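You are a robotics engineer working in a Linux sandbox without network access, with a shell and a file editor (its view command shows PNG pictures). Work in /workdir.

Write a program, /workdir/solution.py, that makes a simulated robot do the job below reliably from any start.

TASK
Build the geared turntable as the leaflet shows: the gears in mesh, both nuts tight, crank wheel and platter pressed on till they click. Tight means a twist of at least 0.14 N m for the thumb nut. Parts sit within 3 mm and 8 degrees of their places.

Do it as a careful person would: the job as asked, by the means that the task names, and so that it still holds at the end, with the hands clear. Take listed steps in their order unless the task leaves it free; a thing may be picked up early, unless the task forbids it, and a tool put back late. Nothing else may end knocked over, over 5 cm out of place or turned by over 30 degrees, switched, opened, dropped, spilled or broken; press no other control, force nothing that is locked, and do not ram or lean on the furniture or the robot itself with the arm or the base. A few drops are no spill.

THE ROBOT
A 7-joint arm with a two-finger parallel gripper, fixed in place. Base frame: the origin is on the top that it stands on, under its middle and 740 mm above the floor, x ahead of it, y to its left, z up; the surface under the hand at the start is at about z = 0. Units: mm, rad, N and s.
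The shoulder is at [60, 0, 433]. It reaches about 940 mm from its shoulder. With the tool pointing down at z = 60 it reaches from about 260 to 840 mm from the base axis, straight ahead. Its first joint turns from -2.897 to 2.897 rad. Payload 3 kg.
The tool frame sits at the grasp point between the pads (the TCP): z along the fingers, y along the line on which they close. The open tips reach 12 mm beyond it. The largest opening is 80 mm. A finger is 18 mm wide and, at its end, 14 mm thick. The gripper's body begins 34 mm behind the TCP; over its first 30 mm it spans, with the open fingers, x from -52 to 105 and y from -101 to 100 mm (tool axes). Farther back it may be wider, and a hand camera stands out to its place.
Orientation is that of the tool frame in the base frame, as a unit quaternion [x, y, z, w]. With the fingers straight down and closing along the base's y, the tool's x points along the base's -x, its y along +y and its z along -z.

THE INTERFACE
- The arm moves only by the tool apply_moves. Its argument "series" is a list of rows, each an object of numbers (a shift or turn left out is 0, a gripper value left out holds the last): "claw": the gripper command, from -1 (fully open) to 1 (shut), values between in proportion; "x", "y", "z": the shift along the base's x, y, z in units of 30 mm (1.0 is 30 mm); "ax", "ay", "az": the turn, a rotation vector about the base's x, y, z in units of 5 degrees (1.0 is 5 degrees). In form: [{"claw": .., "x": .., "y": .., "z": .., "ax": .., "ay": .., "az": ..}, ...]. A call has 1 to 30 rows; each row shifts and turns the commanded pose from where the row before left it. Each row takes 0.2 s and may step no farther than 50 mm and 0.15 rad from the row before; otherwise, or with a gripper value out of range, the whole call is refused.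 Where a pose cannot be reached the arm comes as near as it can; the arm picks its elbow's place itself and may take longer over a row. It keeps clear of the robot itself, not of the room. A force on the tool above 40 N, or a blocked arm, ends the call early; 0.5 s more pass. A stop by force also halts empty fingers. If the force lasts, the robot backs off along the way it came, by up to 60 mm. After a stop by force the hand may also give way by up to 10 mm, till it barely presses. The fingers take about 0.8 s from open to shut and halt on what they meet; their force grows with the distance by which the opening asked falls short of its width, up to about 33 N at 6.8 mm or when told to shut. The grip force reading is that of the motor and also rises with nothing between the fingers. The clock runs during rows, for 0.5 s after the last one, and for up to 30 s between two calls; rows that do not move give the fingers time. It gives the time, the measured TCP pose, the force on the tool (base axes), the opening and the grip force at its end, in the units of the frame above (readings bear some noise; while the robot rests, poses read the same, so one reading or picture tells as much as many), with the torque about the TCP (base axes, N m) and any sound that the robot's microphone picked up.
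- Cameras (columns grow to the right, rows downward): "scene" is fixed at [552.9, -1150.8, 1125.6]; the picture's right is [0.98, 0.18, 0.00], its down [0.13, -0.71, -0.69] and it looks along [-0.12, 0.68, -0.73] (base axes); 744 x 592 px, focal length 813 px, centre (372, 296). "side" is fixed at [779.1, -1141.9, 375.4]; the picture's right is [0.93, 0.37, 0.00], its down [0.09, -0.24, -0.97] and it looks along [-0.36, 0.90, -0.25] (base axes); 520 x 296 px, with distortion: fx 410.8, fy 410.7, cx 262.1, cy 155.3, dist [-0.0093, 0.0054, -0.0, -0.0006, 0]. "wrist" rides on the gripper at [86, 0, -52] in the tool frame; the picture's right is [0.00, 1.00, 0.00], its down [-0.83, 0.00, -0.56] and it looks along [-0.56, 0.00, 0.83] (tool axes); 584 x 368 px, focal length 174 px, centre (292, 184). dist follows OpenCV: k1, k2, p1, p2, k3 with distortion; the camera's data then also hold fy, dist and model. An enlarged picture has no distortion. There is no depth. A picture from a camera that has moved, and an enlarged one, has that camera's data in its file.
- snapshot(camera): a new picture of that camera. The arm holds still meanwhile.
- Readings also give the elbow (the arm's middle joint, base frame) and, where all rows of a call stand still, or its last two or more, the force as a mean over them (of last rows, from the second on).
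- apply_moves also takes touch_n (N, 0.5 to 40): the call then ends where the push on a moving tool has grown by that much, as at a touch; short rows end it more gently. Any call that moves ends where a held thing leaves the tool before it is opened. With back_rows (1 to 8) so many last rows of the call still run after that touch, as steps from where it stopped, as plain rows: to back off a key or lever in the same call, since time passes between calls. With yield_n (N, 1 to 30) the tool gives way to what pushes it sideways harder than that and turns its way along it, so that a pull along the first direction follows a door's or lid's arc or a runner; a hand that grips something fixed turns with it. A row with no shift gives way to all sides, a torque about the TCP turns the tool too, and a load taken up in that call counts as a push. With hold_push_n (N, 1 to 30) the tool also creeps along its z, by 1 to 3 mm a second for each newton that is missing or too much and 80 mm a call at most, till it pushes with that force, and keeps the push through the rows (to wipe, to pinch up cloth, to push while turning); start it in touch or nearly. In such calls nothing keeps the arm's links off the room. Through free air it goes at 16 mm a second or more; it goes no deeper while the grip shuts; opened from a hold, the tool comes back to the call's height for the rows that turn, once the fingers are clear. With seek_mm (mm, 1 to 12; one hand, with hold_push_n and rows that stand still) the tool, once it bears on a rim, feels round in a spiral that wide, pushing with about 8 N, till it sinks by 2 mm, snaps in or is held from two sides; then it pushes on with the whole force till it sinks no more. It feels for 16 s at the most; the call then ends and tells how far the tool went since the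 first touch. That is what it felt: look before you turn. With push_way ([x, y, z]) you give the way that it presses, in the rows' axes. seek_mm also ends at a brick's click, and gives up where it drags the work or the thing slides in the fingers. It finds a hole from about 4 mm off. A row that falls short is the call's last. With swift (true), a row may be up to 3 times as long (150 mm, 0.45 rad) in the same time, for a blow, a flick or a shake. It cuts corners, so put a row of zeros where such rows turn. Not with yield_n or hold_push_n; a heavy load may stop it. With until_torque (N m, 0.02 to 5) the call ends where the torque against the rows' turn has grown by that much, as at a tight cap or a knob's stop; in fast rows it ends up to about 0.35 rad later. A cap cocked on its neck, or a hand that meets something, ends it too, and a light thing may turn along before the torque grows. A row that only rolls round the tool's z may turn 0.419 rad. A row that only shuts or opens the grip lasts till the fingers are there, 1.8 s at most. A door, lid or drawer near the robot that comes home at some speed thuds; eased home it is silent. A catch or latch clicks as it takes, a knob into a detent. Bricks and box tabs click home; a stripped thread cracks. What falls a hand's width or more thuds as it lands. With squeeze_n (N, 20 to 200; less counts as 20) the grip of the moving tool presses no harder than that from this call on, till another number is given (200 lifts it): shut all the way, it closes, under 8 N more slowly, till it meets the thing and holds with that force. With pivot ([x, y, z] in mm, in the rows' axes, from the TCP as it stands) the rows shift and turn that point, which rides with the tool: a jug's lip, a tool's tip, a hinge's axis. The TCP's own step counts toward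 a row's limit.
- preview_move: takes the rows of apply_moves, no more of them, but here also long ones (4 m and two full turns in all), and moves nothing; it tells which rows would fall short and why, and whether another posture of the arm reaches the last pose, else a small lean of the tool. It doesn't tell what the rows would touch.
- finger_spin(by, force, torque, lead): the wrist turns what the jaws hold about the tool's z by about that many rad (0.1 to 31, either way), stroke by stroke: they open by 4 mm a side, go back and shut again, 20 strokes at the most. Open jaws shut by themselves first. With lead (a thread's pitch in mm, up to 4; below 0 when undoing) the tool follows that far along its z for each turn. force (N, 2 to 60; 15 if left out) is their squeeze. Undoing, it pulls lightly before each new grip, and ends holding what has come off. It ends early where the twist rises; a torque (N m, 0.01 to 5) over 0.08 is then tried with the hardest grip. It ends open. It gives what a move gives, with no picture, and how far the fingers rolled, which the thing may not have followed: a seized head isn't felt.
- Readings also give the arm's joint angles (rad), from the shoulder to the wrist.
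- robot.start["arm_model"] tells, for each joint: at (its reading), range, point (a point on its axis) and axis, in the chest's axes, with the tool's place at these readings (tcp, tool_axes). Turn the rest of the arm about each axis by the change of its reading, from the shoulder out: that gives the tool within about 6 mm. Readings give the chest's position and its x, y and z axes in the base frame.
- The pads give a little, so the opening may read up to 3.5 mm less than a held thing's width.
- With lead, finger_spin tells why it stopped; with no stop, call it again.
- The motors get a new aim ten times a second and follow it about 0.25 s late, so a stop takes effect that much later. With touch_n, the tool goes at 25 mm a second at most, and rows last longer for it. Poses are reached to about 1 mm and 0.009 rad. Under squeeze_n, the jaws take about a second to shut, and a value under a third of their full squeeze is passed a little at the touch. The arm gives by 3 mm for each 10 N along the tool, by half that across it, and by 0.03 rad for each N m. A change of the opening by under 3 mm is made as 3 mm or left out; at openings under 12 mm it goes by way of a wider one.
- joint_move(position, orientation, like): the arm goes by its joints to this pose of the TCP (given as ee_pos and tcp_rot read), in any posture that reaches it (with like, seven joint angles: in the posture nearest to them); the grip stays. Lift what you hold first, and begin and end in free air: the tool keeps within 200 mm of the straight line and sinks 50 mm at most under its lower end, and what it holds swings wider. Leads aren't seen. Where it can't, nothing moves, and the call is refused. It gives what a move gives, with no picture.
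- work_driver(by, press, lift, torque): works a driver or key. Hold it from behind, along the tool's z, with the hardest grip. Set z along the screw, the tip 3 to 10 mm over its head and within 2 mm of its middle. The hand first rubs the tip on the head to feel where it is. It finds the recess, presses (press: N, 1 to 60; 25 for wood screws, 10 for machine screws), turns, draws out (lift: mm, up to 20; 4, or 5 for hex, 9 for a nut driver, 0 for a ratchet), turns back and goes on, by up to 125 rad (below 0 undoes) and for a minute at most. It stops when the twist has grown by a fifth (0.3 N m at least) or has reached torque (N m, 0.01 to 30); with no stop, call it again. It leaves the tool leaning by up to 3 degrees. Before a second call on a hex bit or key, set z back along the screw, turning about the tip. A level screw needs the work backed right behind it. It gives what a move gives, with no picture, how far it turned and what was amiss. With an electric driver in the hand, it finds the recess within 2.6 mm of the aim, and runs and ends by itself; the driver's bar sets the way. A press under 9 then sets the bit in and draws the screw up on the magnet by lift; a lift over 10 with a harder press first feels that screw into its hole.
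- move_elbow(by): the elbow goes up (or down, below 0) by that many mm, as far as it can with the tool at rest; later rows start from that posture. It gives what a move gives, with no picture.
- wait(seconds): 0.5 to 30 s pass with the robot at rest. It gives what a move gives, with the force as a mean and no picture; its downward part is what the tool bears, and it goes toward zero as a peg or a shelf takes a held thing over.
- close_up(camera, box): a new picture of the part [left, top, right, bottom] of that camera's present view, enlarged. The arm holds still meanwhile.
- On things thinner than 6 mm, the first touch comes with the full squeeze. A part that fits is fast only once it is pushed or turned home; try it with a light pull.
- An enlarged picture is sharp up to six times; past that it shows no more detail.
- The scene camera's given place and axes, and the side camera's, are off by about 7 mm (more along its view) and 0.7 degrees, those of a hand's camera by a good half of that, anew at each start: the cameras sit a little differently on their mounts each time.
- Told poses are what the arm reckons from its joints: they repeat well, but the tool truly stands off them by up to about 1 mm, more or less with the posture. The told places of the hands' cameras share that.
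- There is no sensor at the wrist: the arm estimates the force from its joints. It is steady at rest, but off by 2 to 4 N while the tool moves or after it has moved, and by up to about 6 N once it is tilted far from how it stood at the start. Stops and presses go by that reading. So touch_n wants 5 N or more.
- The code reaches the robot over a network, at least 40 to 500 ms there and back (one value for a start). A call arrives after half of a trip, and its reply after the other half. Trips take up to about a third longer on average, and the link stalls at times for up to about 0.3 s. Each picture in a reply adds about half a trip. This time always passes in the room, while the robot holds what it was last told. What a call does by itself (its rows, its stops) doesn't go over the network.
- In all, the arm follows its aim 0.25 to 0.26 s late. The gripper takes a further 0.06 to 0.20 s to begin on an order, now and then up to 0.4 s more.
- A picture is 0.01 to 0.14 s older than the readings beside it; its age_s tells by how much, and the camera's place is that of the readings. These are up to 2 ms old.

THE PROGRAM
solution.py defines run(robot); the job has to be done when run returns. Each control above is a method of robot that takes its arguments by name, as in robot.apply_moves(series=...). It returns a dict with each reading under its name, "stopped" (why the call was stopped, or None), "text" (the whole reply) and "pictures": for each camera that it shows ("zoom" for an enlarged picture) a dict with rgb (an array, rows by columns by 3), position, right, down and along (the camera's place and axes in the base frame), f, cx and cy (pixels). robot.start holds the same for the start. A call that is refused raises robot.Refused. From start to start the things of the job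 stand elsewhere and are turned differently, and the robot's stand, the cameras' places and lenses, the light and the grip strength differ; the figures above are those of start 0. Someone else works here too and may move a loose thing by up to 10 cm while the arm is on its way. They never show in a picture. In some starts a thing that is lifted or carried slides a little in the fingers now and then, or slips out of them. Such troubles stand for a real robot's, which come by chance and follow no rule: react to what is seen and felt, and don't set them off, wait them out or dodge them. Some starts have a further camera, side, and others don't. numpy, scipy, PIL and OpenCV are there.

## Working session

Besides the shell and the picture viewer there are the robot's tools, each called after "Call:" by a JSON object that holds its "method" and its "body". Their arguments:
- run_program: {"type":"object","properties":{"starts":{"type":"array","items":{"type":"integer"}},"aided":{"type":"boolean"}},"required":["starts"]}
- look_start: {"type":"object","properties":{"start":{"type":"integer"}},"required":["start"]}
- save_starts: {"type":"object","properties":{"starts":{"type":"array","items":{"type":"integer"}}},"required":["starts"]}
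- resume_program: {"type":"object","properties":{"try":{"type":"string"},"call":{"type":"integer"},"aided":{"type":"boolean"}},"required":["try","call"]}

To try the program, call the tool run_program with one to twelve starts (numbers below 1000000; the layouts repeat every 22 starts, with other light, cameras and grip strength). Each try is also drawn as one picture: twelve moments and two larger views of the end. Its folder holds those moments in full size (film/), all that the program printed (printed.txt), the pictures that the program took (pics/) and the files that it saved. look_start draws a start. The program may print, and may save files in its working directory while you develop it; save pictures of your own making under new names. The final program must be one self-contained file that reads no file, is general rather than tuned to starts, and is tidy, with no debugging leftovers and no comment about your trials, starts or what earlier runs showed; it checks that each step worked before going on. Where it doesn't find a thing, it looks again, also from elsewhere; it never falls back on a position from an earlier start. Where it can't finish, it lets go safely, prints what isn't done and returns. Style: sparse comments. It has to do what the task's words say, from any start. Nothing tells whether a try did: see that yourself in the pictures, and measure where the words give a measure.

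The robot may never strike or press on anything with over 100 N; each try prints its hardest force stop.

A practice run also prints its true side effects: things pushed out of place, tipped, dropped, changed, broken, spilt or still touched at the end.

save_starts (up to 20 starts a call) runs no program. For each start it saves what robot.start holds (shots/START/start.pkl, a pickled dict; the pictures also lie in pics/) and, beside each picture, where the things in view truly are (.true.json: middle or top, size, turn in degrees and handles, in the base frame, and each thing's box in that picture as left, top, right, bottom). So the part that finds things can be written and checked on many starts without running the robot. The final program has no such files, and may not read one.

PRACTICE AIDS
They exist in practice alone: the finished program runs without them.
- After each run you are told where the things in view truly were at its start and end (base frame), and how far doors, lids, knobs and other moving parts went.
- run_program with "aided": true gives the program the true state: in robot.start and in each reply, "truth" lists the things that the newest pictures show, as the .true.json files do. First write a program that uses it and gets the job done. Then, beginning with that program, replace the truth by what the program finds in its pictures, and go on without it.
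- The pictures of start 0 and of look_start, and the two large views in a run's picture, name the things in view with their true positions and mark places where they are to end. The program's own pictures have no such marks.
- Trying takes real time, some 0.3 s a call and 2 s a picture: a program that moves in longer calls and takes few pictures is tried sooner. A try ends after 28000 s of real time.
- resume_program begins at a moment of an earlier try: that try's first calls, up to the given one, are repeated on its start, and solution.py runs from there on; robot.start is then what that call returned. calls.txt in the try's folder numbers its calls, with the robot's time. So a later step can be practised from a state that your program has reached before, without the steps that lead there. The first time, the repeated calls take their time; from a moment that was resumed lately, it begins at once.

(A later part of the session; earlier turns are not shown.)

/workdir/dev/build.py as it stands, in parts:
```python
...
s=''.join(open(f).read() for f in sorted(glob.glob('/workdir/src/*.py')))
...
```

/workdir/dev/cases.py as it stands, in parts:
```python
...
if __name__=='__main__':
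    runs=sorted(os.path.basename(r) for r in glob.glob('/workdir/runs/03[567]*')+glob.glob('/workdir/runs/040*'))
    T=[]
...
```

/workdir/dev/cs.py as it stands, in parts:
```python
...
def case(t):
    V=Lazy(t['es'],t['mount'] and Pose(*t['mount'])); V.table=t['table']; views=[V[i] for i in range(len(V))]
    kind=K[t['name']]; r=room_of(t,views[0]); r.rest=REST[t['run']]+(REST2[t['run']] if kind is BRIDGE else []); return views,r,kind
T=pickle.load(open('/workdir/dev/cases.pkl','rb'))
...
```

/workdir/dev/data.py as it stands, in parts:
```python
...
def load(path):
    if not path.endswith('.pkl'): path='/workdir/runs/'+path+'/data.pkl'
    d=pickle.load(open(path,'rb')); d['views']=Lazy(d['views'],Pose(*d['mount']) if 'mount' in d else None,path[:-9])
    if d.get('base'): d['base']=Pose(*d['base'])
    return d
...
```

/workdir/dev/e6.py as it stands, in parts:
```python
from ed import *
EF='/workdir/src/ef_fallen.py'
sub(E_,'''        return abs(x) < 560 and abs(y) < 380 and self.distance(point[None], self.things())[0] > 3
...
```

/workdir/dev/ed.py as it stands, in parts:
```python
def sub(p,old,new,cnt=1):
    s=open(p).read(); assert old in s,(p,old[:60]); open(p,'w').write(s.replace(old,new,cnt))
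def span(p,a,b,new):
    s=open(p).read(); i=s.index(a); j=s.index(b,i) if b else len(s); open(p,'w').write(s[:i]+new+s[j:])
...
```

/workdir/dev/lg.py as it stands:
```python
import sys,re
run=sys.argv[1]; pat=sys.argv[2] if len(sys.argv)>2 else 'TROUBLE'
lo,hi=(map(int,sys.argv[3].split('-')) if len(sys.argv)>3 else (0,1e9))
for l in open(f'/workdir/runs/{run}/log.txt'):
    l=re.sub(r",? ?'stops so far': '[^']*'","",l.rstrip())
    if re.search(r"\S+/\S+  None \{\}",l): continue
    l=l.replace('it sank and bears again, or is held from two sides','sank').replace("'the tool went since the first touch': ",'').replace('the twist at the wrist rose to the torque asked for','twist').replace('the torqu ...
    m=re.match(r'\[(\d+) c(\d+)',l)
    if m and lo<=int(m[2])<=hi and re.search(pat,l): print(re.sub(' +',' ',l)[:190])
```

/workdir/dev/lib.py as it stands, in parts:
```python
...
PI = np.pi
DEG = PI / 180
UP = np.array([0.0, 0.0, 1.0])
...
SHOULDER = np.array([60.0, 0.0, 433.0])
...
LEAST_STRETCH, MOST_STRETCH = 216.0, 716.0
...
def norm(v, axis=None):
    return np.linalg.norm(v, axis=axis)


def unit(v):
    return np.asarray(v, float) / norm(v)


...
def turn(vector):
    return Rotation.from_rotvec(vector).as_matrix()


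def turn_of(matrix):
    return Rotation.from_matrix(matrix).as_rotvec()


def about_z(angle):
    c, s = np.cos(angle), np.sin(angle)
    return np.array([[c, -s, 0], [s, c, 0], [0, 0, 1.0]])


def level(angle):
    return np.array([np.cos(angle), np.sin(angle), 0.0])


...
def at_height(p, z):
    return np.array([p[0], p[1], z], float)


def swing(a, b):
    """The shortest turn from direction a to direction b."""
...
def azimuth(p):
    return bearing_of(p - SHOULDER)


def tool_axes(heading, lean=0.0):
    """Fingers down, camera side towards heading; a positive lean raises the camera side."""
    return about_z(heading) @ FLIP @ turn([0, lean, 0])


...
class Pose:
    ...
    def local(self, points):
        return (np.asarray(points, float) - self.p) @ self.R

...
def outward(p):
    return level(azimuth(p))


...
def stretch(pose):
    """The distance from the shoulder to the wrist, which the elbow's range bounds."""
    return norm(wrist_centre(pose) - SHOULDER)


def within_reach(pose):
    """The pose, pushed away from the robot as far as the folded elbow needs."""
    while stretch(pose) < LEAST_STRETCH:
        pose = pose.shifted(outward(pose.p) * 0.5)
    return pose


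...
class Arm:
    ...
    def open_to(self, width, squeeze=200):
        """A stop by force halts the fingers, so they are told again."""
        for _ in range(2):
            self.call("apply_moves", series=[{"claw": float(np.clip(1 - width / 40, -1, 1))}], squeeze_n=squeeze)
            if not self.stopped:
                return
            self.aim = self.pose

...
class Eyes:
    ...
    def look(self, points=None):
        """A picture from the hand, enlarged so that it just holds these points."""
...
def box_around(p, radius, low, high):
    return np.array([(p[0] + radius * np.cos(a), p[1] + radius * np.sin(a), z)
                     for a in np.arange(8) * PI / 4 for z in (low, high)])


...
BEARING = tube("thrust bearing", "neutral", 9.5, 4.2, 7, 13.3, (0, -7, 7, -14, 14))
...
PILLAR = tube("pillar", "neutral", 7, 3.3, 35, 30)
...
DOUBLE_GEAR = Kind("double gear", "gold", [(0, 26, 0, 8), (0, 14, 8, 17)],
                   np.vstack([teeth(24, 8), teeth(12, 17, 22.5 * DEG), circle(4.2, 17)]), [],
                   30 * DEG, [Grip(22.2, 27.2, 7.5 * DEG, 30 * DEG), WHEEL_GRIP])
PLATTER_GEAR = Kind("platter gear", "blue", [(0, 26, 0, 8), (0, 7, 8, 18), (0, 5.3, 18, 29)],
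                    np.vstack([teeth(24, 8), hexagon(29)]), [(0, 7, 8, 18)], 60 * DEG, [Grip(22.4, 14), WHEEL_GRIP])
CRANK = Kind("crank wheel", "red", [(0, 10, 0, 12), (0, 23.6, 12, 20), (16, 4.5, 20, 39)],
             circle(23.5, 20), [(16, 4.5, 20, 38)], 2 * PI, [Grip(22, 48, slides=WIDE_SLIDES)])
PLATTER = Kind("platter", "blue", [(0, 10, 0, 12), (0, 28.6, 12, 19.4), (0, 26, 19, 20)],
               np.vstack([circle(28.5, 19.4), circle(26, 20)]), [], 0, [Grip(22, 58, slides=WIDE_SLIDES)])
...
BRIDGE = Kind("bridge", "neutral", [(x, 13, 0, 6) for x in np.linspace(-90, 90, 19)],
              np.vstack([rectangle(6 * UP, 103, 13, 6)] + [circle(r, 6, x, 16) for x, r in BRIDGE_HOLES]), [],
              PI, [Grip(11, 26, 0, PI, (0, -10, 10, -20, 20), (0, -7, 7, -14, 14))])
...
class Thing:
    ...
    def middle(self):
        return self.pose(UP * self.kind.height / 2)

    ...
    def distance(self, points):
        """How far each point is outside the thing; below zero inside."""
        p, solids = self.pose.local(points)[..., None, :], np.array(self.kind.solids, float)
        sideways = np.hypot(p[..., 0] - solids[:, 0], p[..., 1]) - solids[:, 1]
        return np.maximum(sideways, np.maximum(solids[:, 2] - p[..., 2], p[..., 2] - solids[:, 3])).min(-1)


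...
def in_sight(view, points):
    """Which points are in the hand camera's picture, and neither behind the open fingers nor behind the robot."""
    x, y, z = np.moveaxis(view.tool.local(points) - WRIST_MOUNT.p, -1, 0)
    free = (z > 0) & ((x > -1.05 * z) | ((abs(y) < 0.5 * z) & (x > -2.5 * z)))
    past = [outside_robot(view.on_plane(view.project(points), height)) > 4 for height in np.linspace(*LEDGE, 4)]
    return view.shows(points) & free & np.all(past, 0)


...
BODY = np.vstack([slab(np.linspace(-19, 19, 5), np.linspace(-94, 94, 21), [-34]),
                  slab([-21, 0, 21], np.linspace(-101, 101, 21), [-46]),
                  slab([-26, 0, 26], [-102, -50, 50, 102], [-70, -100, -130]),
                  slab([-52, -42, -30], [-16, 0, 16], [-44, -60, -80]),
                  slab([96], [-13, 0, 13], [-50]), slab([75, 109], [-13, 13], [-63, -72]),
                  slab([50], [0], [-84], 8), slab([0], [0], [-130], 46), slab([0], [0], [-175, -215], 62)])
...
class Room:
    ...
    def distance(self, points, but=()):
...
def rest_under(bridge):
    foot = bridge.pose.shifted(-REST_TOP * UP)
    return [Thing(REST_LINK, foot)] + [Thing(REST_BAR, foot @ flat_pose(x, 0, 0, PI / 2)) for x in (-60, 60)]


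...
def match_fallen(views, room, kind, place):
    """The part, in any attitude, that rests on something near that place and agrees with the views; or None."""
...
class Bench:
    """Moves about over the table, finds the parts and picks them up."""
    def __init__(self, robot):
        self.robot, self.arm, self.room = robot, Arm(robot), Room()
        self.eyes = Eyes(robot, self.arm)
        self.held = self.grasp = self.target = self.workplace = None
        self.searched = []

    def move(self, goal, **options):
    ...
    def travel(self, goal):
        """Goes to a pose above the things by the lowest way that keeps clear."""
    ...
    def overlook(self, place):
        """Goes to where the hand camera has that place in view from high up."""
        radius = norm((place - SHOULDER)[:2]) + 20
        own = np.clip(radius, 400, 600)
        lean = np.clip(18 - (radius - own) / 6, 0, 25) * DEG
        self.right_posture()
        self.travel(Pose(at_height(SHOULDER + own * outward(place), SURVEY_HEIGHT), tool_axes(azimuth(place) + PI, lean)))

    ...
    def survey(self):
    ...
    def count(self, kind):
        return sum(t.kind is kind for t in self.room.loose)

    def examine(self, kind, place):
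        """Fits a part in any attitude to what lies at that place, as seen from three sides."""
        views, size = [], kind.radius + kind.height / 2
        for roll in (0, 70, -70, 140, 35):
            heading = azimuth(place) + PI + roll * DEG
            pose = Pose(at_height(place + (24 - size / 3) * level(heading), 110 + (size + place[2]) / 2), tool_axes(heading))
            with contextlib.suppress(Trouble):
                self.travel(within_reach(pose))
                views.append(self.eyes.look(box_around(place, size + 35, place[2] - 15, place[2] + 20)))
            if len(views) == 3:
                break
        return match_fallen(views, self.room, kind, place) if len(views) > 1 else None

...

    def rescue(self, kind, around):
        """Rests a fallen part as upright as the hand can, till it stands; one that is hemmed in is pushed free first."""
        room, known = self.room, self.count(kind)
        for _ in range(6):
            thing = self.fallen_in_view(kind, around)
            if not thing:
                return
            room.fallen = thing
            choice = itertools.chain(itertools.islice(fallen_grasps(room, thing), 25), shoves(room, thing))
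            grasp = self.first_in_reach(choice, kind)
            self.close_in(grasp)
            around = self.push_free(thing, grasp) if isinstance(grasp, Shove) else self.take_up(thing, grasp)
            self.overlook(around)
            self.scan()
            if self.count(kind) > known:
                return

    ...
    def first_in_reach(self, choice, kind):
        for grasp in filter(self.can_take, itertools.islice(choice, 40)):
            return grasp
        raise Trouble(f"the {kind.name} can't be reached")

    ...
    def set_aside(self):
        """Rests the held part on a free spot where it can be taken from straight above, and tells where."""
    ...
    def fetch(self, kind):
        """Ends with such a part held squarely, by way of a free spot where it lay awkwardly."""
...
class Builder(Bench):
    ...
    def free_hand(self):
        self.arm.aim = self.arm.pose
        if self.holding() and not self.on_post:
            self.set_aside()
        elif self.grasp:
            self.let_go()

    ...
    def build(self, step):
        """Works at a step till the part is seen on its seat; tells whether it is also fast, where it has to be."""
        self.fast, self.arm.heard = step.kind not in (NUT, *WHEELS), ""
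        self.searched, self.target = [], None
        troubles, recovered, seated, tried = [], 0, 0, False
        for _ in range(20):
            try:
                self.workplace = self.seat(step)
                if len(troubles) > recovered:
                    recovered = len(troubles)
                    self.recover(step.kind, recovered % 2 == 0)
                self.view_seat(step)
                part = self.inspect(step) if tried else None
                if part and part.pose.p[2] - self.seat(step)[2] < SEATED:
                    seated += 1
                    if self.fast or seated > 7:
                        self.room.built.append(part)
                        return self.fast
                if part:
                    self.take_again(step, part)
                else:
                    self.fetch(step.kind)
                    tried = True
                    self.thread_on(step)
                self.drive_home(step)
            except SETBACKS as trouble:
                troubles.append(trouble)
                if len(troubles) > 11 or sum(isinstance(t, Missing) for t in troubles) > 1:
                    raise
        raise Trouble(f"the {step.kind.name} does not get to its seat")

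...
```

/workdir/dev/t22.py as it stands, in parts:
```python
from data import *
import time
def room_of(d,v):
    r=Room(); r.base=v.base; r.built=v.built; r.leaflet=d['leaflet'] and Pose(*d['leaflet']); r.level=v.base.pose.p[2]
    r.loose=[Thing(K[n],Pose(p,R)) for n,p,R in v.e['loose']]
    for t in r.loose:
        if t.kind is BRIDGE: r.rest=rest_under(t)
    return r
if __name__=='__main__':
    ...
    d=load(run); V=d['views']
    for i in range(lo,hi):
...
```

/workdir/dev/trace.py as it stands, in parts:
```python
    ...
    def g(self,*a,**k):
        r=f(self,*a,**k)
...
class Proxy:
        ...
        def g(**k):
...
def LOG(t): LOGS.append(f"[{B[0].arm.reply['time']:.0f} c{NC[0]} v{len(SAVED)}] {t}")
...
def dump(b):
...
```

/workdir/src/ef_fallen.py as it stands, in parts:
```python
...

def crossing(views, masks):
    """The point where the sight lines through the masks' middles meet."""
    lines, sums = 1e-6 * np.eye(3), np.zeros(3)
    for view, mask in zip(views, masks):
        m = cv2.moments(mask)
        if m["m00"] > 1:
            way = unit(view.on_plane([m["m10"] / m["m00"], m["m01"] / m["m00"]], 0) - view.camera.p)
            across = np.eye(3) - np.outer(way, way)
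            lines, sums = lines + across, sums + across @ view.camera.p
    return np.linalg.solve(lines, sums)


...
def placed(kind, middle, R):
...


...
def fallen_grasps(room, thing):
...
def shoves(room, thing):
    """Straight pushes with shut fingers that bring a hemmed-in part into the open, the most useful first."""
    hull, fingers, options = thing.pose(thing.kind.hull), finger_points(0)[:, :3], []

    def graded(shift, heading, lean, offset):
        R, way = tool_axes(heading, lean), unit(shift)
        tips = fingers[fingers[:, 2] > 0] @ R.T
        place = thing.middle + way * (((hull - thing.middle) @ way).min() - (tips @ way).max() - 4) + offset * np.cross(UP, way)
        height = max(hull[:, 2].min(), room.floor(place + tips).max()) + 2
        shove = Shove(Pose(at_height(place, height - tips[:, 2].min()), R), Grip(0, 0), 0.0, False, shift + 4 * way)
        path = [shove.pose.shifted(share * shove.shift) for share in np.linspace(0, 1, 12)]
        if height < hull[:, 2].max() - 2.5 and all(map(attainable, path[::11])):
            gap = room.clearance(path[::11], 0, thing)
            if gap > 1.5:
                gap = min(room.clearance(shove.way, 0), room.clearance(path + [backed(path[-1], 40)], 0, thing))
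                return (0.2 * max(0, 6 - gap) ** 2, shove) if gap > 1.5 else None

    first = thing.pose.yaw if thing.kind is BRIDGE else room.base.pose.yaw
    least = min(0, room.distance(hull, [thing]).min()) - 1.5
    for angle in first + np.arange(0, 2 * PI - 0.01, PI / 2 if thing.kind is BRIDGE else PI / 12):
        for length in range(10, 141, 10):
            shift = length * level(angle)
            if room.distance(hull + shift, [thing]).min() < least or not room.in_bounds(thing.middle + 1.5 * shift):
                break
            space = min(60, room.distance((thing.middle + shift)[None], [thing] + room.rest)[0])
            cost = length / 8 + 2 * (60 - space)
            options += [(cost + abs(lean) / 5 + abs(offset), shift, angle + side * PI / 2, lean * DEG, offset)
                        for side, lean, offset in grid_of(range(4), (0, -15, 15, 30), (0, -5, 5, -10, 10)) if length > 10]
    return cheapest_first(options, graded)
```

View /tmp/a.png

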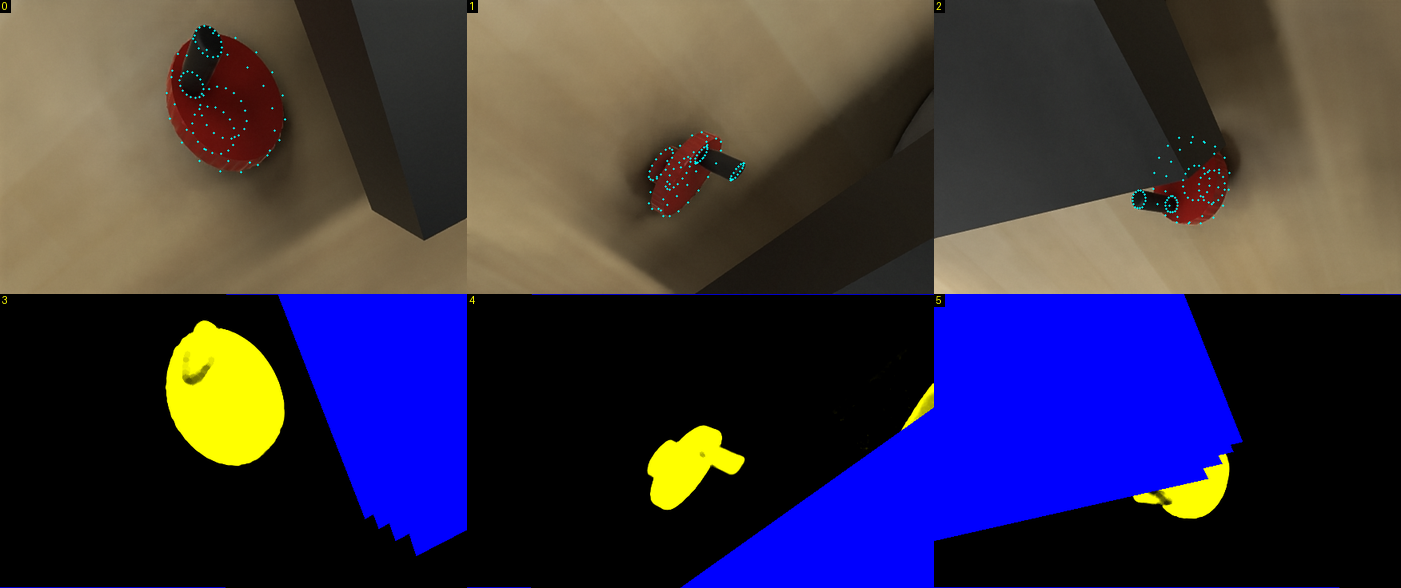

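```bash
cd /workdir && sed -i "s#glob.glob('/workdir/runs/040\*'))#glob.glob('/workdir/runs/04[023]*'))#" dev/cases.py && cd dev && python3 cases.py | head -1 && cat > t44.py <<'EOF'
from cs import *
import sys
part,n=int(sys.argv[1]),int(sys.argv[2]); bad=0;tot=0
for k in range(part,len(T),n):
    t=T[k]; views,room,kind=case(t)
    if kind.colour!='neutral' and kind not in (CRANK,PLATTER): continue
    r=match_fallen(views,room,kind,t['place']); tr=t['truth']; tot+=1
    thr=(0.48-0.1*(kind is BEARING)) if kind.underside is not None else 0.62
    if tr:
        dt=abs(r.pose.tilt/DEG-tr['tilt']); dt=min(dt,abs(180-r.pose.tilt/DEG-tr['tilt'])) if kind.reversible else dt
        ok=norm(r.middle-tr['centre'])<3.5 and dt<14 and r.merit>thr
    else: ok=r.merit<thr
    if not ok:
        bad+=1; print(k,t['run'][1:],kind.name,f'm{r.merit:.2f} tilt{r.pose.tilt/DEG:.0f}',r.middle.round(),(f"err{(r.middle-tr['centre']).round(1)} T{tr['tilt']}" if tr else 'NEG'),'was',(re.search(r'm-?\d\.\d+',t['txt']) or ['None'])[0],flush=True)
print(bad,'of',tot)
EOF
python3 -c "import cs" ; (OMP_NUM_THREADS=1 timeout 560 python3 t44.py 0 2 > /tmp/r0.txt 2>&1 &  OMP_NUM_THREADS=1 timeout 560 python3 t44.py 1 2 > /tmp/r1.txt 2>&1; wait); cat /tmp/r0.txt /tmp/r1.txt
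```

```text
291 189
6 36_start0 pillar m-0.28 tilt78 [ 422. -165.   13.] err[  9.   -5.2 -13.8] T0 was m0.44
16 36_start1 bridge m0.73 tilt179 [ 532. -170.   13.] err[ 40.  -85.2   1.7] T74 was m0.28
20 36_start1 bridge m0.71 tilt1 [ 532. -170.   12.] err[ 40.  -85.4   1.1] T74 was m0.26
94 36_start8 bridge m0.81 tilt0 [498. 279.  14.] err[-17.2 -69.9  -2.3] T90 was m0.15
96 36_start8 bridge m0.37 tilt1 [522. 302.  15.] err[  6.9 -47.2  -1.5] T90 was m0.25
114 37_start22 pillar m0.12 tilt106 [ 451. -175.   30.] err[ 36.4 -14.5   3.4] T0 was None
134 37_start27 pillar m0.71 tilt0 [422. 118.  27.] err[ 15.5 -12.6  -0. ] T0 was m0.71
160 40_start30 thrust bearing m0.48 tilt90 [515. 279.  18.] NEG was None
17 36_start1 bridge m0.72 tilt179 [ 532. -170.   13.] err[ 39.8 -85.3   1.6] T74 was m0.30
55 36_start2 bridge m0.80 tilt1 [567. 216.  12.] NEG was m0.26
89 36_start8 short spacer m0.66 tilt90 [498. 223.   7.] NEG was m0.30
93 36_start8 bridge m0.78 tilt0 [498. 279.  13.] err[-17.2 -70.   -2.6] T90 was m0.09
97 36_start8 bridge m0.79 tilt179 [498. 279.  13.] err[-17.2 -69.8  -2.6] T90 was m0.09
127 37_start24 bridge m-0.01 tilt13 [602. 193.  39.] err[-17.7   9.1  36.5] T0 was None
147 37_start34 bridge m0.75 tilt180 [ 99. 494.   3.] NEG was m0.75
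```

```bash
cd /workdir/dev && sed -i 's/for k in range(part,len(T),n)/for k in range(part+int(sys.argv[3]),len(T),n)/' t44.py && (OMP_NUM_THREADS=1 python3 t44.py 0 2 160 > /tmp/r0.txt 2>&1 &  OMP_NUM_THREADS=1 python3 t44.py 1 2 160 > /tmp/r1.txt 2>&1 &) ; cd ..; python3 dev/lg.py 043_start69 'TROUBLE|DROP|TRUE|EXAM|PUSH' | tail -22; python3 dev/lg.py 043_start72 'TROUBLE|DROP|TRUE|EXAM|PUSH' | tail -12;  python3 dev/lg.py 043_start70 'TROUBLE|DROP|TRUE|EXAM|PUSH' | tail -32 | cut -c1-150
```

```text
[1569 c1072 v328] EXAMINE bridge at [ 555. -160. 10.] -> [ 557.7 -160.7 8.5] ax[0.26 0.27 0.93] m0.79 Terr[-0.3 -0.7 0.5] y-44 t22
[1606 c1084 v328] PUSHED [ 103. -101. 0.] to [ 660. -261. 8.]
[1610 c1094 v336] TRUE [([558.0, -160.0, 8.0], 22)] count0 []
[1635 c1111 v345] EXAMINE bridge at [ 557. -161. 10.] -> [ 557.7 -160.8 8.3] ax[0.26 0.27 0.93] m0.80 Terr[-0.3 -0.8 0.3] y-44 t22
[1672 c1123 v345] PUSHED [ 103. -101. 0.] to [ 661. -261. 8.]
[1676 c1128 v348] TRUE [([558.0, -160.0, 8.0], 22)] count0 []
[1700 c1146 v358] EXAMINE bridge at [ 533. -140. 10.] -> [ 557.8 -160.7 8.4] ax[-0.26 -0.26 -0.93] m0.80 Terr[-0.2 -0.7 0.4] y-44 t22
[1737 c1157 v358] PUSHED [ 103. -101. 0.] to [ 661. -262. 8.]
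[1741 c1161 v360] TRUE [([558.0, -160.0, 8.0], 22)] count0 []
[1765 c1182 v373] EXAMINE bridge at [ 560. -165. 10.] -> [ 557.7 -160.6 8.4] ax[0.26 0.26 0.93] m0.80 Terr[-0.3 -0.6 0.4] y-44 t22
[1803 c1194 v373] PUSHED [ 103. -101. 0.] to [ 660. -261. 8.]
[1807 c1200 v377] TRUE [([558.0, -160.0, 8.0], 22)] count0 []
[1841 c1232 v399] EXAMINE bridge at [130. 167. 10.] -> None
[1859 c1241 v405] TROUBLE no bridge is to be seen @find<line_up<pick<fetch<build
[1865 c1250 v412] TRUE [([558.0, -160.0, 8.0], 22)] count0 []
[1901 c1279 v429] EXAMINE bridge at [ 520. -125. 10.] -> [ 557.9 -160.6 8.1] ax[-0.26 -0.26 -0.93] m0.79 Terr[-0.1 -0.6 0.1] y-44 t22
[1938 c1291 v429] PUSHED [ 103. -101. 0.] to [ 660. -261. 8.]
[1942 c1296 v432] TRUE [([558.0, -160.0, 8.0], 22)] count0 []
[1977 c1328 v452] EXAMINE bridge at [ 532. -140. 10.] -> [ 557.7 -160.4 8.6] ax[-0.26 -0.27 -0.93] m0.78 Terr[-0.3 -0.4 0.6] y-44 t22
[2018 c1343 v452] PUSHED [ 103. -101. 0.] to [ 660. -261. 9.]
[2022 c1350 v457] TRUE [([558.0, -160.0, 8.0], 22)] count0 []
[2057 c1391 v490] TROUBLE no bridge is to be seen @find<line_up<pick<fetch<build
[708 c700 v231] TROUBLE there is no clear way @travel<examine<fallen_in_view<rescue<recover<build
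[708 c708 v231] TROUBLE there is no clear way @travel<examine<fallen_in_view<rescue<recover<build
[708 c716 v231] TROUBLE there is no clear way @travel<examine<fallen_in_view<rescue<recover<build
[708 c716 v231] EXAMINE pillar at [805. 375. 10.] -> None
[728 c725 v234] EXAMINE pillar at [502. 244. 10.] -> None
[757 c746 v245] EXAMINE pillar at [641. 254. 10.] -> None
[788 c773 v262] EXAMINE pillar at [543. 260. 10.] -> None
[826 c831 v308] TROUBLE no pillar is to be seen @find<line_up<pick<fetch<build
[831 c837 v312] TRUE [([457.0, 228.0, 27.0], 0), ([809.0, 379.0, 7.0], 90)] count0 []
[883 c908 v361] EXAMINE pillar at [580. 252. 10.] -> None
[904 c917 v364] EXAMINE pillar at [247. 369. 10.] -> None
[922 c936 v379] TROUBLE no pillar is to be seen @find<line_up<pick<fetch<build
[901 c605 v182] TRUE [] count1 [0.81]
[1010 c679 v209] EXAMINE double gear at [ 367. -248. 10.] -> [ 369.1 -247.6 9.2] ax[-0.04 0.04 -1. ] m0.95
[1032 c687 v209] TROUBLE the double gear is not in the fingers @grip<take_up<rescue<find<line_up<pick<fetch<build
[1054 c702 v213] TRUE [] count0 []
[1072 c713 v218] EXAMINE double gear at [ 379. -323. 10.] -> [ 377.6 -321.9 9.4] ax[-0.05 0.03 -1. ] m0.94
[1132 c744 v222] TRUE [([536.0, -215.0, 26.0], 0), ([290.0, -281.0, 9.0], 180)] count0 []
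[1150 c755 v227] EXAMINE double gear at [ 291. -282. 10.] -> [ 290.1 -281.9 9. ] ax[-0.02 0.02 -1. ] m0.94 Terr[ 0.1 -0.9 -0. ] y-122 t180
[1202 c784 v231] TRUE [([536.0, -215.0, 26.0], 0), ([338.0, -224.0, 9.0], 180)] count0 []
[1220 c795 v236] EXAMINE double gear at [ 340. -224. 10.] -> [ 338.8 -224.7 9.2] ax[-0.03 0.03 -1. ] m0.94 Terr[ 0.8 -0.7 0.2] y-104 t180
[1237 c803 v236] TROUBLE the arm does not get to its aim @settle<close_in<rescue<recover<build
[1260 c818 v240] TRUE [([536.0, -215.0, 26.0], 0), ([338.0, -224.0, 9.0], 180)] count0 []
[1278 c829 v245] EXAMINE double gear at [ 340. -225. 10.] -> [ 338.4 -224.7 9.5] ax[-0.06 0.04 -1. ] m0.94 Terr[ 0.4 -0.7 0.5] y-104 t180
[1337 c859 v249] TRUE [([536.0, -215.0, 26.0], 0), ([345.0, -195.0, 9.0], 180)] count0 []
[1355 c870 v254] EXAMINE double gear at [ 346. -194. 10.] -> [ 345.6 -195.8 9.2] ax[-0.04 0.03 -1. ] m0.94 Terr[ 0.6 -0.8 0.2] y-103 t180
[1416 c902 v258] TRUE [([536.0, -215.0, 26.0], 0), ([363.0, -193.0, 9.0], 180)] count0 []
[1434 c913 v263] EXAMINE double gear at [ 364. -193. 10.] -> [ 362.7 -194.1 9.4] ax[-0.04 0.05 -1. ] m0.95 Terr[-0.3 -1.1 0.4] y-136 t180
[1492 c943 v268] TRUE [([536.0, -215.0, 26.0], 0), ([358.0, -195.0, 9.0], 180)] count0 []
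[1511 c954 v273] EXAMINE double gear at [ 359. -195. 10.] -> [ 357.7 -195.7 9.5] ax[-0.05 0.04 -1. ] m0.95 Terr[-0.3 -0.7 0.5] y-150 t180
[1574 c986 v277] TRUE [] count0 []
[1592 c997 v282] EXAMINE double gear at [ 352. -197. 10.] -> [ 350.7 -198. 9.2] ax[-0.03 0.04 -1. ] m0.94
[1652 c1027 v286] TRUE [] count0 []
[1670 c1038 v291] EXAMINE double gear at [ 345. -200. 10.] -> [ 344.8 -201.4 8.9] ax[-0.01 0.01 -1. ] m0.94
[1732 c1071 v296] TRUE [] count0 []
[1764 c1095 v310] EXAMINE double gear at [ 366. -192. 10.] -> [ 367.8 -192.7 9.5] ax[-0.06 0.04 -1. ] m0.95
[1825 c1128 v316] TRUE [([536.0, -215.0, 26.0], 0), ([355.0, -197.0, 9.0], 180)] count0 []
[1870 c1167 v343] EXAMINE double gear at [ 367. -207. 10.] -> [ 355.7 -197.2 9.3] ax[-0.05 0.03 -1. ] m0.94 Terr[ 0.7 -0.2 0.3] y167 t180
[1935 c1200 v347] TRUE [([536.0, -215.0, 26.0], 0), ([343.0, -200.0, 9.0], 180)] count0 []
[1978 c1249 v386] TROUBLE no double gear is to be seen @find<line_up<pick<fetch<build
[1985 c1258 v393] TRUE [([536.0, -215.0, 26.0], 0), ([343.0, -200.0, 9.0], 180)] count0 []
[2041 c1306 v425] EXAMINE double gear at [ 356. -212. 10.] -> [ 343.2 -200.3 9. ] ax[-0.02 0.02 -1. ] m0.94 Terr[ 0.2 -0.3 0. ] y172 t180
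[2101 c1338 v430] TRUE [([536.0, -215.0, 26.0], 0), ([347.0, -194.0, 9.0], 180)] count0 []
[2146 c1391 v473] TROUBLE no double gear is to be seen @find<line_up<pick<fetch<build
```

```bash
cd /workdir && cat > /tmp/p3.py <<'EOF'
import sys; sys.path.insert(0,'/workdir/dev')
from ed import *
EF='/workdir/src/ef_fallen.py'
sub(EF,'''        if height < hull[:, 2].max() - 2.5 and all(map(attainable, path[::11])):
''','''        bite = thing.distance(shove.pose(fingers) + np.arange(4, 13, 2)[:, None, None] * way).min()
        if bite < -1.5 and all(map(attainable, path[::11])):
''')
sub(EF,'''def crossing(views, masks):''','''def viewpoints(place, size):
    """Poses from which the hand camera sees that place from all round; far out, the hand leans over to reach."""
    leanings = [Pose(place, turn(lean * DEG * np.cross(outward(place), UP))) for lean in range(0, 46, 5)]
    for roll in (0, 70, -70, 140, 35, 180):
        heading = azimuth(place) + PI + roll * DEG
        upright = Pose(at_height((24 - size / 3) * level(heading), 110 + (size - place[2]) / 2), tool_axes(heading))
        poses = (leaning @ upright for leaning in leanings)
        yield from itertools.islice((within_reach(pose) for pose in poses if stretch(pose) < MOST_STRETCH - 10), 1)


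def crossing(views, masks):''')
span(F,'''        for roll in (0, 70, -70, 140, 35):''','''        return match_fallen(''','''        for pose in viewpoints(place, size):
            with contextlib.suppress(Trouble):
                self.travel(pose)
                views.append(self.eyes.look(box_around(place, size + 35, place[2] - 15, place[2] + 20)))
            if sum(in_sight(view, place) for view in views) == 3:
                break
''')
sub(F,'''            choice = itertools.chain(itertools.islice(fallen_grasps(room, thing), 25), shoves(room, thing))
            grasp = self.first_in_reach(choice, kind)
''','''            holds = itertools.islice(filter(self.untried, fallen_grasps(room, thing)), 25)
            grasp = self.first_in_reach(itertools.chain(holds, filter(self.untried, shoves(room, thing))), kind)
            self.tried.append(grasp.pose)
''')
sub(F,'''    def rescue(self, kind, around):''','''    def untried(self, grasp):
        return all(norm(grasp.pose.p - pose.p) > 6 or norm(turn_of(grasp.pose.R @ pose.R.T)) > 0.25 for pose in self.tried)

    def rescue(self, kind, around):''')
sub(F,'        self.searched = []\n','        self.searched, self.tried = [], []\n')
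sub(G,'        self.searched, self.target = [], None\n','        self.searched, self.tried, self.target = [], [], None\n')
sub(G,'troubles, recovered, seated, tried = [], 0, 0, False','troubles, recovered, seated, fetched = [], 0, 0, False')
sub(G,'if tried else None','if fetched else None')
sub(G,'                    tried = True','                    fetched = True')
EOF
python3 /tmp/p3.py; python3 dev/build.py; cat > /tmp/t3.py <<'EOF'
import sys; sys.path.insert(0,'/workdir/dev')
from t22 import *
def mk(kind,mid,ax,yaw=0):
    R=turn(swing(UP,unit(ax)))@about_z(yaw); return placed(kind,np.array(mid,float),R)
print([(p.p.round(),p.R[:,2].round(2)) for p in viewpoints(np.array([809,379,10.]),24)])
print([(p.p.round(),p.R[:,2].round(2)) for p in viewpoints(np.array([509,79,10.]),24)][:2])
for run,i,th in [('043_start69',345,mk(BRIDGE,[557.7,-160.7,8.5],[.26,.27,.93],-44*DEG))]+[('043_start72',231,mk(PILLAR,[809,379,7],level(a*DEG))) for a in (0,45,90,135)]:
    d=load(run); v=d['views'][i]; r=room_of(d,v); r.loose=[t for t in r.loose if t.distance(th.middle)>3]
    if not r.rest:
        b=[e for e in d['views'].es if any(l[0]=='bridge' for l in e['loose'])][0]; r.rest=rest_under([Thing(BRIDGE,Pose(p,R)) for n,p,R in b['loose'] if n=='bridge'][0])
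    r.fallen=th; bl=r.base.pose
    t=time.time(); g=next(fallen_grasps(r,th),None); t1=time.time()-t
    print(run,th.kind.name,bl.local(th.middle).round(),f'{t1:.0f}s',g and (g.pose.p.round(),g.pose.R[:,2].round(2)))
    if not g:
        t=time.time(); s=next(shoves(r,th),None); print('shove',s and (bl.local(s.pose.p).round(),(s.shift@bl.R).round(),(s.pose.R[:,0]@bl.R).round(2)),f'{time.time()-t:.0f}s', bl.local(r.rest[0].middle).round())
EOF
python3 /tmp/t3.py; cat /tmp/r0.txt /tmp/r1.txt; cat dev/main6.py | head -30; cat dev/trace.py | cut -c1-200
```

```text
[(array([777., 363., 122.]), array([ 0.15,  0.08, -0.98])), (array([793., 354., 124.]), array([ 0.15,  0.08, -0.98])), (array([779., 381., 124.]), array([ 0.15,  0.08, -0.98])), (array([797., 361., 126.]), array([ 0.23,  0.12, -0.97])), (array([783., 356., 123.]), array([ 0.15,  0.08, -0.98])), (array([796., 372., 127.]), array([ 0.23,  0.12, -0.97]))]
[(array([493.,  76., 127.]), array([ 0.,  0., -1.])), (array([506.,  63., 127.]), array([ 0.,  0., -1.]))]
043_start69 bridge [ 9. 52.  8.] 1s None
shove (array([-113.,   56.,   15.]), array([144.,   1.,   0.]), array([ 0.01, -1.  ,  0.  ])) 0s [ 20. 123.   2.]
043_start72 pillar [260. 150.   8.] 1s (array([800., 379.,  16.]), array([ 0.5 ,  0.  , -0.87]))
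043_start72 pillar [260. 150.   8.] 1s (array([796., 366.,  16.]), array([ 0.35,  0.35, -0.87]))
043_start72 pillar [260. 150.   8.] 4s (array([807., 379.,  16.]), array([ 0.64,  0.  , -0.77]))
043_start72 pillar [260. 150.   8.] 3s None
shove (array([234., 136.,  18.]), array([21., 12.,  0.]), array([0.75, 0.43, 0.5 ])) 1s [-31. 118.   2.]
160 40_start30 thrust bearing m0.48 tilt90 [515. 279.  18.] NEG was None
def truths(): return str([(e['name'][:8],e['centre'],e['tilt']) for e in TRUTH[0] or [] if e['tilt']>10 and 'leaf' not in e['name'] or e['name']=='bridge'])
trace(Bench,'push_free',lambda s,r,t,sh:f'PUSHED {sh.shift.round()} to {r.round()}')
trace(Bench,'scan',lambda s,r,*a:'  TRUE '+truths() if sys._getframe(2).f_code.co_name in('recover','rescue') else None)
def run(robot):
    b=restore(robot); n=len(b.room.built)
    try:
        for step in STEPS[n:n+MORE]: print(step.kind.name,b.build(step))
        b.withdraw()
    except Exception: print(traceback.format_exc()[-500:])
    print(len(b.room.built),'built; troubles',sum('TROUBLE' in l for l in LOGS),'t',b.arm.reply['time'])
    dump(b)
MORE=1
import traceback,time,sys
def trace(cls,name,fmt):
    f=getattr(cls,name)
    def g(self,*a,**k):
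        r=f(self,*a,**k)
        try: t=fmt(self,r,*a,**k)
        except Exception as e: t='FMT '+repr(e)
        if t: LOG(t)
        return r
    setattr(cls,name,g)
LOGS=[];B=[None];TRUTH=[None];NC=[0]
class Proxy:
    def __init__(s,r): s.r=r; s.start=r.start; s.Refused=r.Refused
    def __getattr__(s,n):
        def g(**k):
            NC[0]+=1; x=getattr(s.r,n)(**k)
            if x.get('pictures'): TRUTH[0]=x.get('truth')
            if n=='preview_move' and 'every row is in reach' not in x['text']: LOG('    preview '+x['text'][:170].replace('\n',' ')+f" q{np.round(B[0].arm.reply['joint angles'],2)}")
            return x
        return g
def LOG(t): LOGS.append(f"[{B[0].arm.reply['time']:.0f} c{NC[0]} v{len(SAVED)}] {t}")
def pv(P): return f'{P.p.round(1)} t{np.degrees(np.arcsin(P.R[:2,2])).round(1)} y{P.yaw/DEG:.1f}'
def tru(t):
    if not TRUTH[0]: return ''
    c=[e for e in TRUTH[0] if t.kind.name in e['name'] and not(t.kind is BRIDGE and 'pillar' in e['name'])]
    if not c: return ' T none'
    e=min(c,key=lambda e:norm(e['centre']-t.middle))
    return f" Terr{(t.middle-e['centre']).round(1)} y{e['yaw']:.0f} t{e['tilt']}"
KEYS={'stops so far','stopped','text','time','ee_pos','tcp_rot','wrist_force','mean force','torque','gripper_width','grasp_force','joint angles','elbow','pictures','truth','chest position','chest axes
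def on_call(s,r,name,**k):
    x={a:b for a,b in r.items() if a not in KEYS and not a.startswith('stopped')}
    st=r['stopped'] and r['stopped'].replace('the force on the tool changed by as much as was asked','touch').replace('stopped in ','').split('; the commanded')[0][:150]
    if st or x or name!='apply_moves': return f"   {sys._getframe(3).f_code.co_name}/{sys._getframe(4).f_code.co_name} {name if name!='apply_moves' else ''} {st} {x or ''} p{s.pose.p} F{s.force.round(
trace(Arm,'call',on_call)
def on_look(s,v,*a):
    b=B[0];keep(sys._getframe(2).f_code.co_name,v,held=b.held and (b.held.kind.name,b.held.pose.p,b.held.pose.R),truth=TRUTH[0],base=b.room.base and (b.room.base.pose.p,b.room.base.pose.R),built=[(t.k
trace(Eyes,'look',on_look)
def ti(s,*a):
    Exception.__init__(s,*a); LOG('TROUBLE '+str(a[0])[:200]+' @'+'<'.join(f.name for f in traceback.extract_stack()[::-1][1:12] if f.name not in('g','run','<module>','_run_code','_run_module_as_main'
Trouble.__init__=ti
trace(Bench,'calibrate',lambda s,r:f'CAL {(WRIST_MOUNT.inverse()@s.eyes.mount).p} {turn_of((WRIST_MOUNT.inverse()@s.eyes.mount).R)*1e3} base {pv(s.room.base.pose)}')
trace(Bench,'survey',lambda s,r:f'SURVEY leaflet {s.room.leaflet and s.room.leaflet.p.round()} n={len(s.room.loose)} '+' '.join(f'{t.kind.name[:3]}{t.kind.name.split()[-1][:2]}:{t.merit:.2f}' for t in
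trace(Bench,'line_up',lambda s,r,k:f'LINEUP {k.name} {pv(r[0].pose)} m{r[0].merit:.2f} lean{norm(split(r[1].pose.R)[1])/DEG:.0f} plain{r[1].plain}'+tru(r[0]))
trace(Bench,'seen_in_hand',lambda s,r,*a,**k:f'  hand {pv(r.pose)} m{r.merit:.2f} was {s.held.pose.p.round(1)} w{s.arm.width}'+tru(Thing(r.kind,s.arm.pose@r.pose)))
trace(Bench,'set_aside',lambda s,r:f'ASIDE {r.round()}')
trace(Builder,'recover',lambda s,r,*a:f'RECOVERED')
trace(Bench,'examine',lambda s,r,k,p:f'EXAMINE {k.name} at {p.round()} -> '+(f'{r.middle.round(1)} ax{r.pose.R[:,2].round(2)} m{r.merit:.2f}'+tru(r) if r else 'None'))
trace(Bench,'first_in_reach',lambda s,r,c,k:f'  grasp {r.pose.p.round()} z{r.pose.R[:,2].round(2)} open{r.opening:.0f}' if not r.plain else None)
def fb(s,r,spread):
    c=s.room.base.pose.inverse()@r.pose; return f'  base{spread} {c.p[:2].round(2)} {c.yaw/DEG:.2f} m{r.merit:.2f}'
trace(Builder,'fit_base',fb)
trace(Builder,'lower',lambda s,r,z,**k:f'  lower {z}: {s.above(z):.1f} F{s.push():.0f}')
trace(Builder,'seek',lambda s,r,w:f'  SEEK foot{s.above(0):.1f} F{s.push():.0f}')
trace(Builder,'press',lambda s,r,z,f,*a:f'  press {z:.1f}: {s.above(z):.1f} F{s.push():.0f}/{f:.0f}')
trace(Builder,'stroke',lambda s,r,a,*x,**k:f"  STROKE {a} z{s.arm.pose.p[2]} F{s.arm.force.round()} q7 {s.arm.reply['joint angles'][6]}")
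trace(Builder,'turn_in',lambda s,r,a:f'  TURNIN foot{s.above(0):.1f}')
trace(Builder,'twist',lambda s,r:f'  TWIST {r:.3f}')
trace(Builder,'inspect',lambda s,r,st:f'INSPECT {st.kind.name} '+(f'{(s.room.base.pose.local(r.pose.p)-[st.x,0,st.z]).round(2)} y{r.pose.yaw/DEG:.1f} m{r.merit:.2f}'+tru(r) if r else 'None'))
def dump(b):
    open('log.txt','w').write('\n'.join(LOGS)+'\n')
    r=b.room
    pickle.dump(dict(views=SAVED,base=r.base and (r.base.pose.p,r.base.pose.R),mount=(b.eyes.mount.p,b.eyes.mount.R),leaflet=r.leaflet and (r.leaflet.p,r.leaflet.R),
        loose=[(t.kind.name,t.pose.p,t.pose.R) for t in r.loose],built=[(t.kind.name,t.pose.p,t.pose.R) for t in r.built]),open('data.pkl','wb'))
```

```bash
cd /workdir && cat > /tmp/p4.py <<'EOF'
import sys; sys.path.insert(0,'/workdir/dev')
from ed import *
EF='/workdir/src/ef_fallen.py'
sub(EF,'''            cost = length / 8 + 2 * (60 - space)
''','''            cost = length / 8 + 2 * (60 - space) + max(0, abs(norm((thing.middle + shift - SHOULDER)[:2]) - 500) - 250)
''')
EOF
python3 /tmp/p4.py; python3 dev/build.py; python3 /tmp/t3.py | tail -3; cat /tmp/r0.txt /tmp/r1.txt
cat > dev/main7.py <<'EOF'
def truths(kind): return str([(e['centre'],e['tilt']) for e in TRUTH[0] or [] if kind.name in e['name']])
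CUR=[None]
_scan=Bench.scan
def scan(s,*a):
    _scan(s,*a)
    if sys._getframe(1).f_code.co_name in('recover','rescue'): LOG(f'  TRUE {truths(CUR[0])} count{s.count(CUR[0])}')
Bench.scan=scan
def run(robot):
    global rests
    b=B[0]=Builder(Proxy(robot)); good=rests; b.survey(); b.workplace=b.room.base.pose.p
    for kind in (DOUBLE_GEAR,PLATTER_GEAR,PLATTER,CRANK):
        CUR[0]=kind; t0=b.arm.reply['time']; n=b.count(kind)
        try:
            b.fetch(kind)
            R=tool_axes(0,85*DEG); z=-min((b.held.pose(kind.hull)@R[2]).min(),(BODY[:,:3]@R[2]-BODY[:,3]).min()-4)
            rests=lambda h,o:[(0,R,z+8)]
            p=b.set_aside(); rests=good; b.searched=[]; b.tried=[]
            b.arm.open_to(80); b.overlook(p); b.scan(); LOG(f'  TRUE {truths(kind)} flipped')
            b.rescue(kind,p)
            print(kind.name,'up again',b.count(kind)==n,round(b.arm.reply['time']-t0))
        except Trouble as e:
            print(kind.name,'FAILED',traceback.format_exc()[-250:]); rests=good
            try: b.free_hand(); b.arm.open_to(80)
            except Trouble: break
    dump(b)
EOF
python3 dev/build.py dev/keep.py dev/trace.py dev/main7.py
```

```text
043_start72 pillar [260. 150.   8.] 4s (array([807., 379.,  16.]), array([ 0.64,  0.  , -0.77]))
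043_start72 pillar [260. 150.   8.] 3s None
shove (array([274., 115.,  18.]), array([-12.,  21.,   0.]), array([0.75, 0.43, 0.5 ])) 2s [-31. 118.   2.]
160 40_start30 thrust bearing m0.48 tilt90 [515. 279.  18.] NEG was None
195 40_start47 bridge m0.80 tilt180 [ 671. -252.    3.] err[ 88.9   4.9 -23.8] T0 was m0.80
```

Call:
{"method": "run_program", "body": {"starts": [70,3,12], "aided": true}}

```text
start 70: the program ran to its end; ended at 500 s after 343 calls; force stops 0; side effects: none; picture: runs/044_start70/film.png
truly, at the start (base frame, mm): thrust bearing middle [731.0, -339.0, 4.0], turned -1.0 degrees; bridge pillar middle [573.0, -148.0, 18.0], turned -139.0 degrees; thrust bearing middle [631.0, -371.0, 4.0], turned 168.0 degrees; bridge pillar middle [507.0, -411.0, 18.0], turned -15.0 degrees; short spacer middle [476.0, -281.0, 8.0], turned 75.0 degrees; long spacer middle [462.0, -472.0, 13.0], turned -113.0 degrees; drive gear middle [405.0, -118.0, 24.0], turned 97.0 degrees; double gear middle [302.0, -243.0, 9.0], turned 115.0 degrees; double gear middle [472.0, -76.0, 9.0], turned 134.0 degrees; platter gear middle [444.0, 21.0, 15.0], turned -74.0 degrees; gear bridge middle [599.0, -93.0, 15.0], turned -41.0 degrees; thumb nut middle [662.0, -412.0, 6.0], turned -105.0 degrees; thumb nut middle [699.0, -286.0, 6.0], turned -105.0 degrees; crank wheel middle [256.0, 20.0, 20.0], turned 20.0 degrees; platter middle [543.0, -561.0, 10.0], turned 128.0 degrees
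truly, at the end (base frame, mm): thrust bearing middle [731.0, -339.0, 4.0], turned -1.0 degrees; bridge pillar middle [573.0, -148.0, 18.0], turned -139.0 degrees; thrust bearing middle [631.0, -371.0, 4.0], turned 168.0 degrees; bridge pillar middle [526.0, -426.0, 7.0], turned 51.0 degrees; short spacer middle [476.0, -281.0, 8.0], turned 75.0 degrees; long spacer middle [462.0, -472.0, 13.0], turned -113.0 degrees; drive gear middle [405.0, -118.0, 24.0], turned 97.0 degrees; double gear middle [302.0, -243.0, 9.0], turned 115.0 degrees; double gear middle [422.0, -56.0, 9.0], turned 134.0 degrees; platter gear middle [394.0, -358.0, 15.0], turned 161.0 degrees; gear bridge middle [599.0, -93.0, 15.0], turned -41.0 degrees; thumb nut middle [662.0, -412.0, 6.0], turned -105.0 degrees; thumb nut middle [699.0, -286.0, 6.0], turned -105.0 degrees; crank wheel middle [509.0, -381.0, 20.0], turned 154.0 degrees; platter middle [413.0, -227.0, 10.0], turned 46.0 degrees; turntable base middle [552.0, -226.0, 32.0], turned -45.0 degrees
double gear FAILED  ~~~~~~~^^^^^^
  File "solution.py", line 1788, in fetch
    self.pick(kind)
    ~~~~~~~~~^^^^^^
  File "solution.py", line 1700, in pick
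    raise Trouble(f"the {kind.name} is no longer there")
<run_path>.Trouble: the double gear is no longer there

platter gear up again True 142
platter up again True 58
crank wheel up again True 180

start 3: the program ran to its end; ended at 369 s after 313 calls; force stops 0; side effects: none; picture: runs/044_start3/film.png
truly, at the start (base frame, mm): thrust bearing middle [467.0, -394.0, 4.0], turned 87.0 degrees; bridge pillar middle [718.0, -199.0, 18.0], turned -133.0 degrees; thrust bearing middle [515.0, -353.0, 4.0], turned -66.0 degrees; bridge pillar middle [426.0, -218.0, 18.0], turned 104.0 degrees; short spacer middle [782.0, -292.0, 8.0], turned -63.0 degrees; long spacer middle [735.0, -403.0, 13.0], turned 34.0 degrees; drive gear middle [259.0, -65.0, 24.0], turned -56.0 degrees; double gear middle [473.0, -23.0, 9.0], turned 55.0 degrees; double gear middle [253.0, 33.0, 9.0], turned 153.0 degrees; platter gear middle [368.0, -9.0, 15.0], turned 68.0 degrees; gear bridge middle [616.0, -118.0, 15.0], turned -39.0 degrees; thumb nut middle [398.0, -259.0, 6.0], turned 3.0 degrees; thumb nut middle [518.0, -414.0, 6.0], turned 27.0 degrees; crank wheel middle [340.0, -150.0, 20.0], turned -160.0 degrees; platter middle [808.0, -368.0, 10.0], turned -129.0 degrees; turntable base middle [516.0, -191.0, 32.0], turned -45.0 degrees
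truly, at the end (base frame, mm): thrust bearing middle [467.0, -394.0, 4.0], turned 87.0 degrees; bridge pillar middle [718.0, -199.0, 18.0], turned -133.0 degrees; thrust bearing middle [515.0, -353.0, 4.0], turned -66.0 degrees; bridge pillar middle [426.0, -218.0, 18.0], turned 104.0 degrees; short spacer middle [782.0, -292.0, 8.0], turned -63.0 degrees; long spacer middle [735.0, -403.0, 13.0], turned 34.0 degrees; drive gear middle [259.0, -65.0, 24.0], turned -56.0 degrees; double gear middle [444.0, -38.0, 9.0], turned 100.0 degrees; double gear middle [253.0, 33.0, 9.0], turned 153.0 degrees; platter gear middle [407.0, -333.0, 15.0], turned -64.0 degrees; gear bridge middle [616.0, -118.0, 15.0], turned -39.0 degrees; thumb nut middle [398.0, -259.0, 6.0], turned 3.0 degrees; thumb nut middle [518.0, -414.0, 6.0], turned 27.0 degrees; crank wheel middle [331.0, -291.0, 20.0], turned 133.0 degrees; platter middle [622.0, -296.0, 10.0], turned 114.0 degrees; turntable base middle [516.0, -191.0, 32.0], turned -45.0 degrees
double gear up again True 46
platter gear up again True 52
platter up again True 87
crank wheel up again True 116

start 12: the program ran to its end; ended at 587 s after 352 calls; force stops 0; side effects: none; picture: runs/044_start12/film.png
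truly, at the start (base frame, mm): thrust bearing middle [254.0, 765.0, 4.0], turned 83.0 degrees; bridge pillar middle [51.0, 792.0, 18.0], turned -92.0 degrees; thrust bearing middle [271.0, 538.0, 4.0], turned 79.0 degrees; bridge pillar middle [81.0, 760.0, 18.0], turned -59.0 degrees; short spacer middle [105.0, 654.0, 8.0], turned -166.0 degrees; long spacer middle [204.0, 588.0, 13.0], turned -42.0 degrees; drive gear middle [289.0, 155.0, 24.0], turned -28.0 degrees; double gear middle [53.0, 267.0, 9.0], turned 155.0 degrees; double gear middle [408.0, 294.0, 9.0], turned 163.0 degrees; platter gear middle [289.0, 245.0, 15.0], turned -155.0 degrees; gear bridge middle [52.0, 501.0, 15.0], turned 86.0 degrees; thumb nut middle [116.0, 610.0, 6.0], turned 139.0 degrees; thumb nut middle [364.0, 456.0, 6.0], turned -154.0 degrees; crank wheel middle [270.0, 405.0, 20.0], turned 137.0 degrees; platter middle [35.0, 651.0, 10.0], turned 93.0 degrees; leaflet middle [-145.0, 551.0, 133.0], turned 81.0 degrees
truly, at the end (base frame, mm): thrust bearing middle [254.0, 765.0, 4.0], turned 83.0 degrees; bridge pillar middle [51.0, 792.0, 18.0], turned -92.0 degrees; thrust bearing middle [271.0, 538.0, 4.0], turned 79.0 degrees; bridge pillar middle [81.0, 760.0, 18.0], turned -59.0 degrees; short spacer middle [105.0, 654.0, 8.0], turned -166.0 degrees; long spacer middle [204.0, 588.0, 13.0], turned -42.0 degrees; drive gear middle [289.0, 155.0, 24.0], turned -28.0 degrees; double gear middle [53.0, 267.0, 9.0], turned 155.0 degrees; double gear middle [354.0, 340.0, 9.0], turned 79.0 degrees; platter gear middle [375.0, 236.0, 15.0], turned -89.0 degrees; gear bridge middle [52.0, 501.0, 15.0], turned 86.0 degrees; thumb nut middle [116.0, 610.0, 6.0], turned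 139.0 degrees; thumb nut middle [364.0, 456.0, 6.0], turned -154.0 degrees; crank wheel middle [289.0, 430.0, 20.0], turned -42.0 degrees; platter middle [372.0, 570.0, 10.0], turned -106.0 degrees; turntable base middle [170.0, 450.0, 32.0], turned 90.0 degrees
double gear up again True 61
platter gear up again True 139
platter up again True 142
crank wheel up again True 148
```

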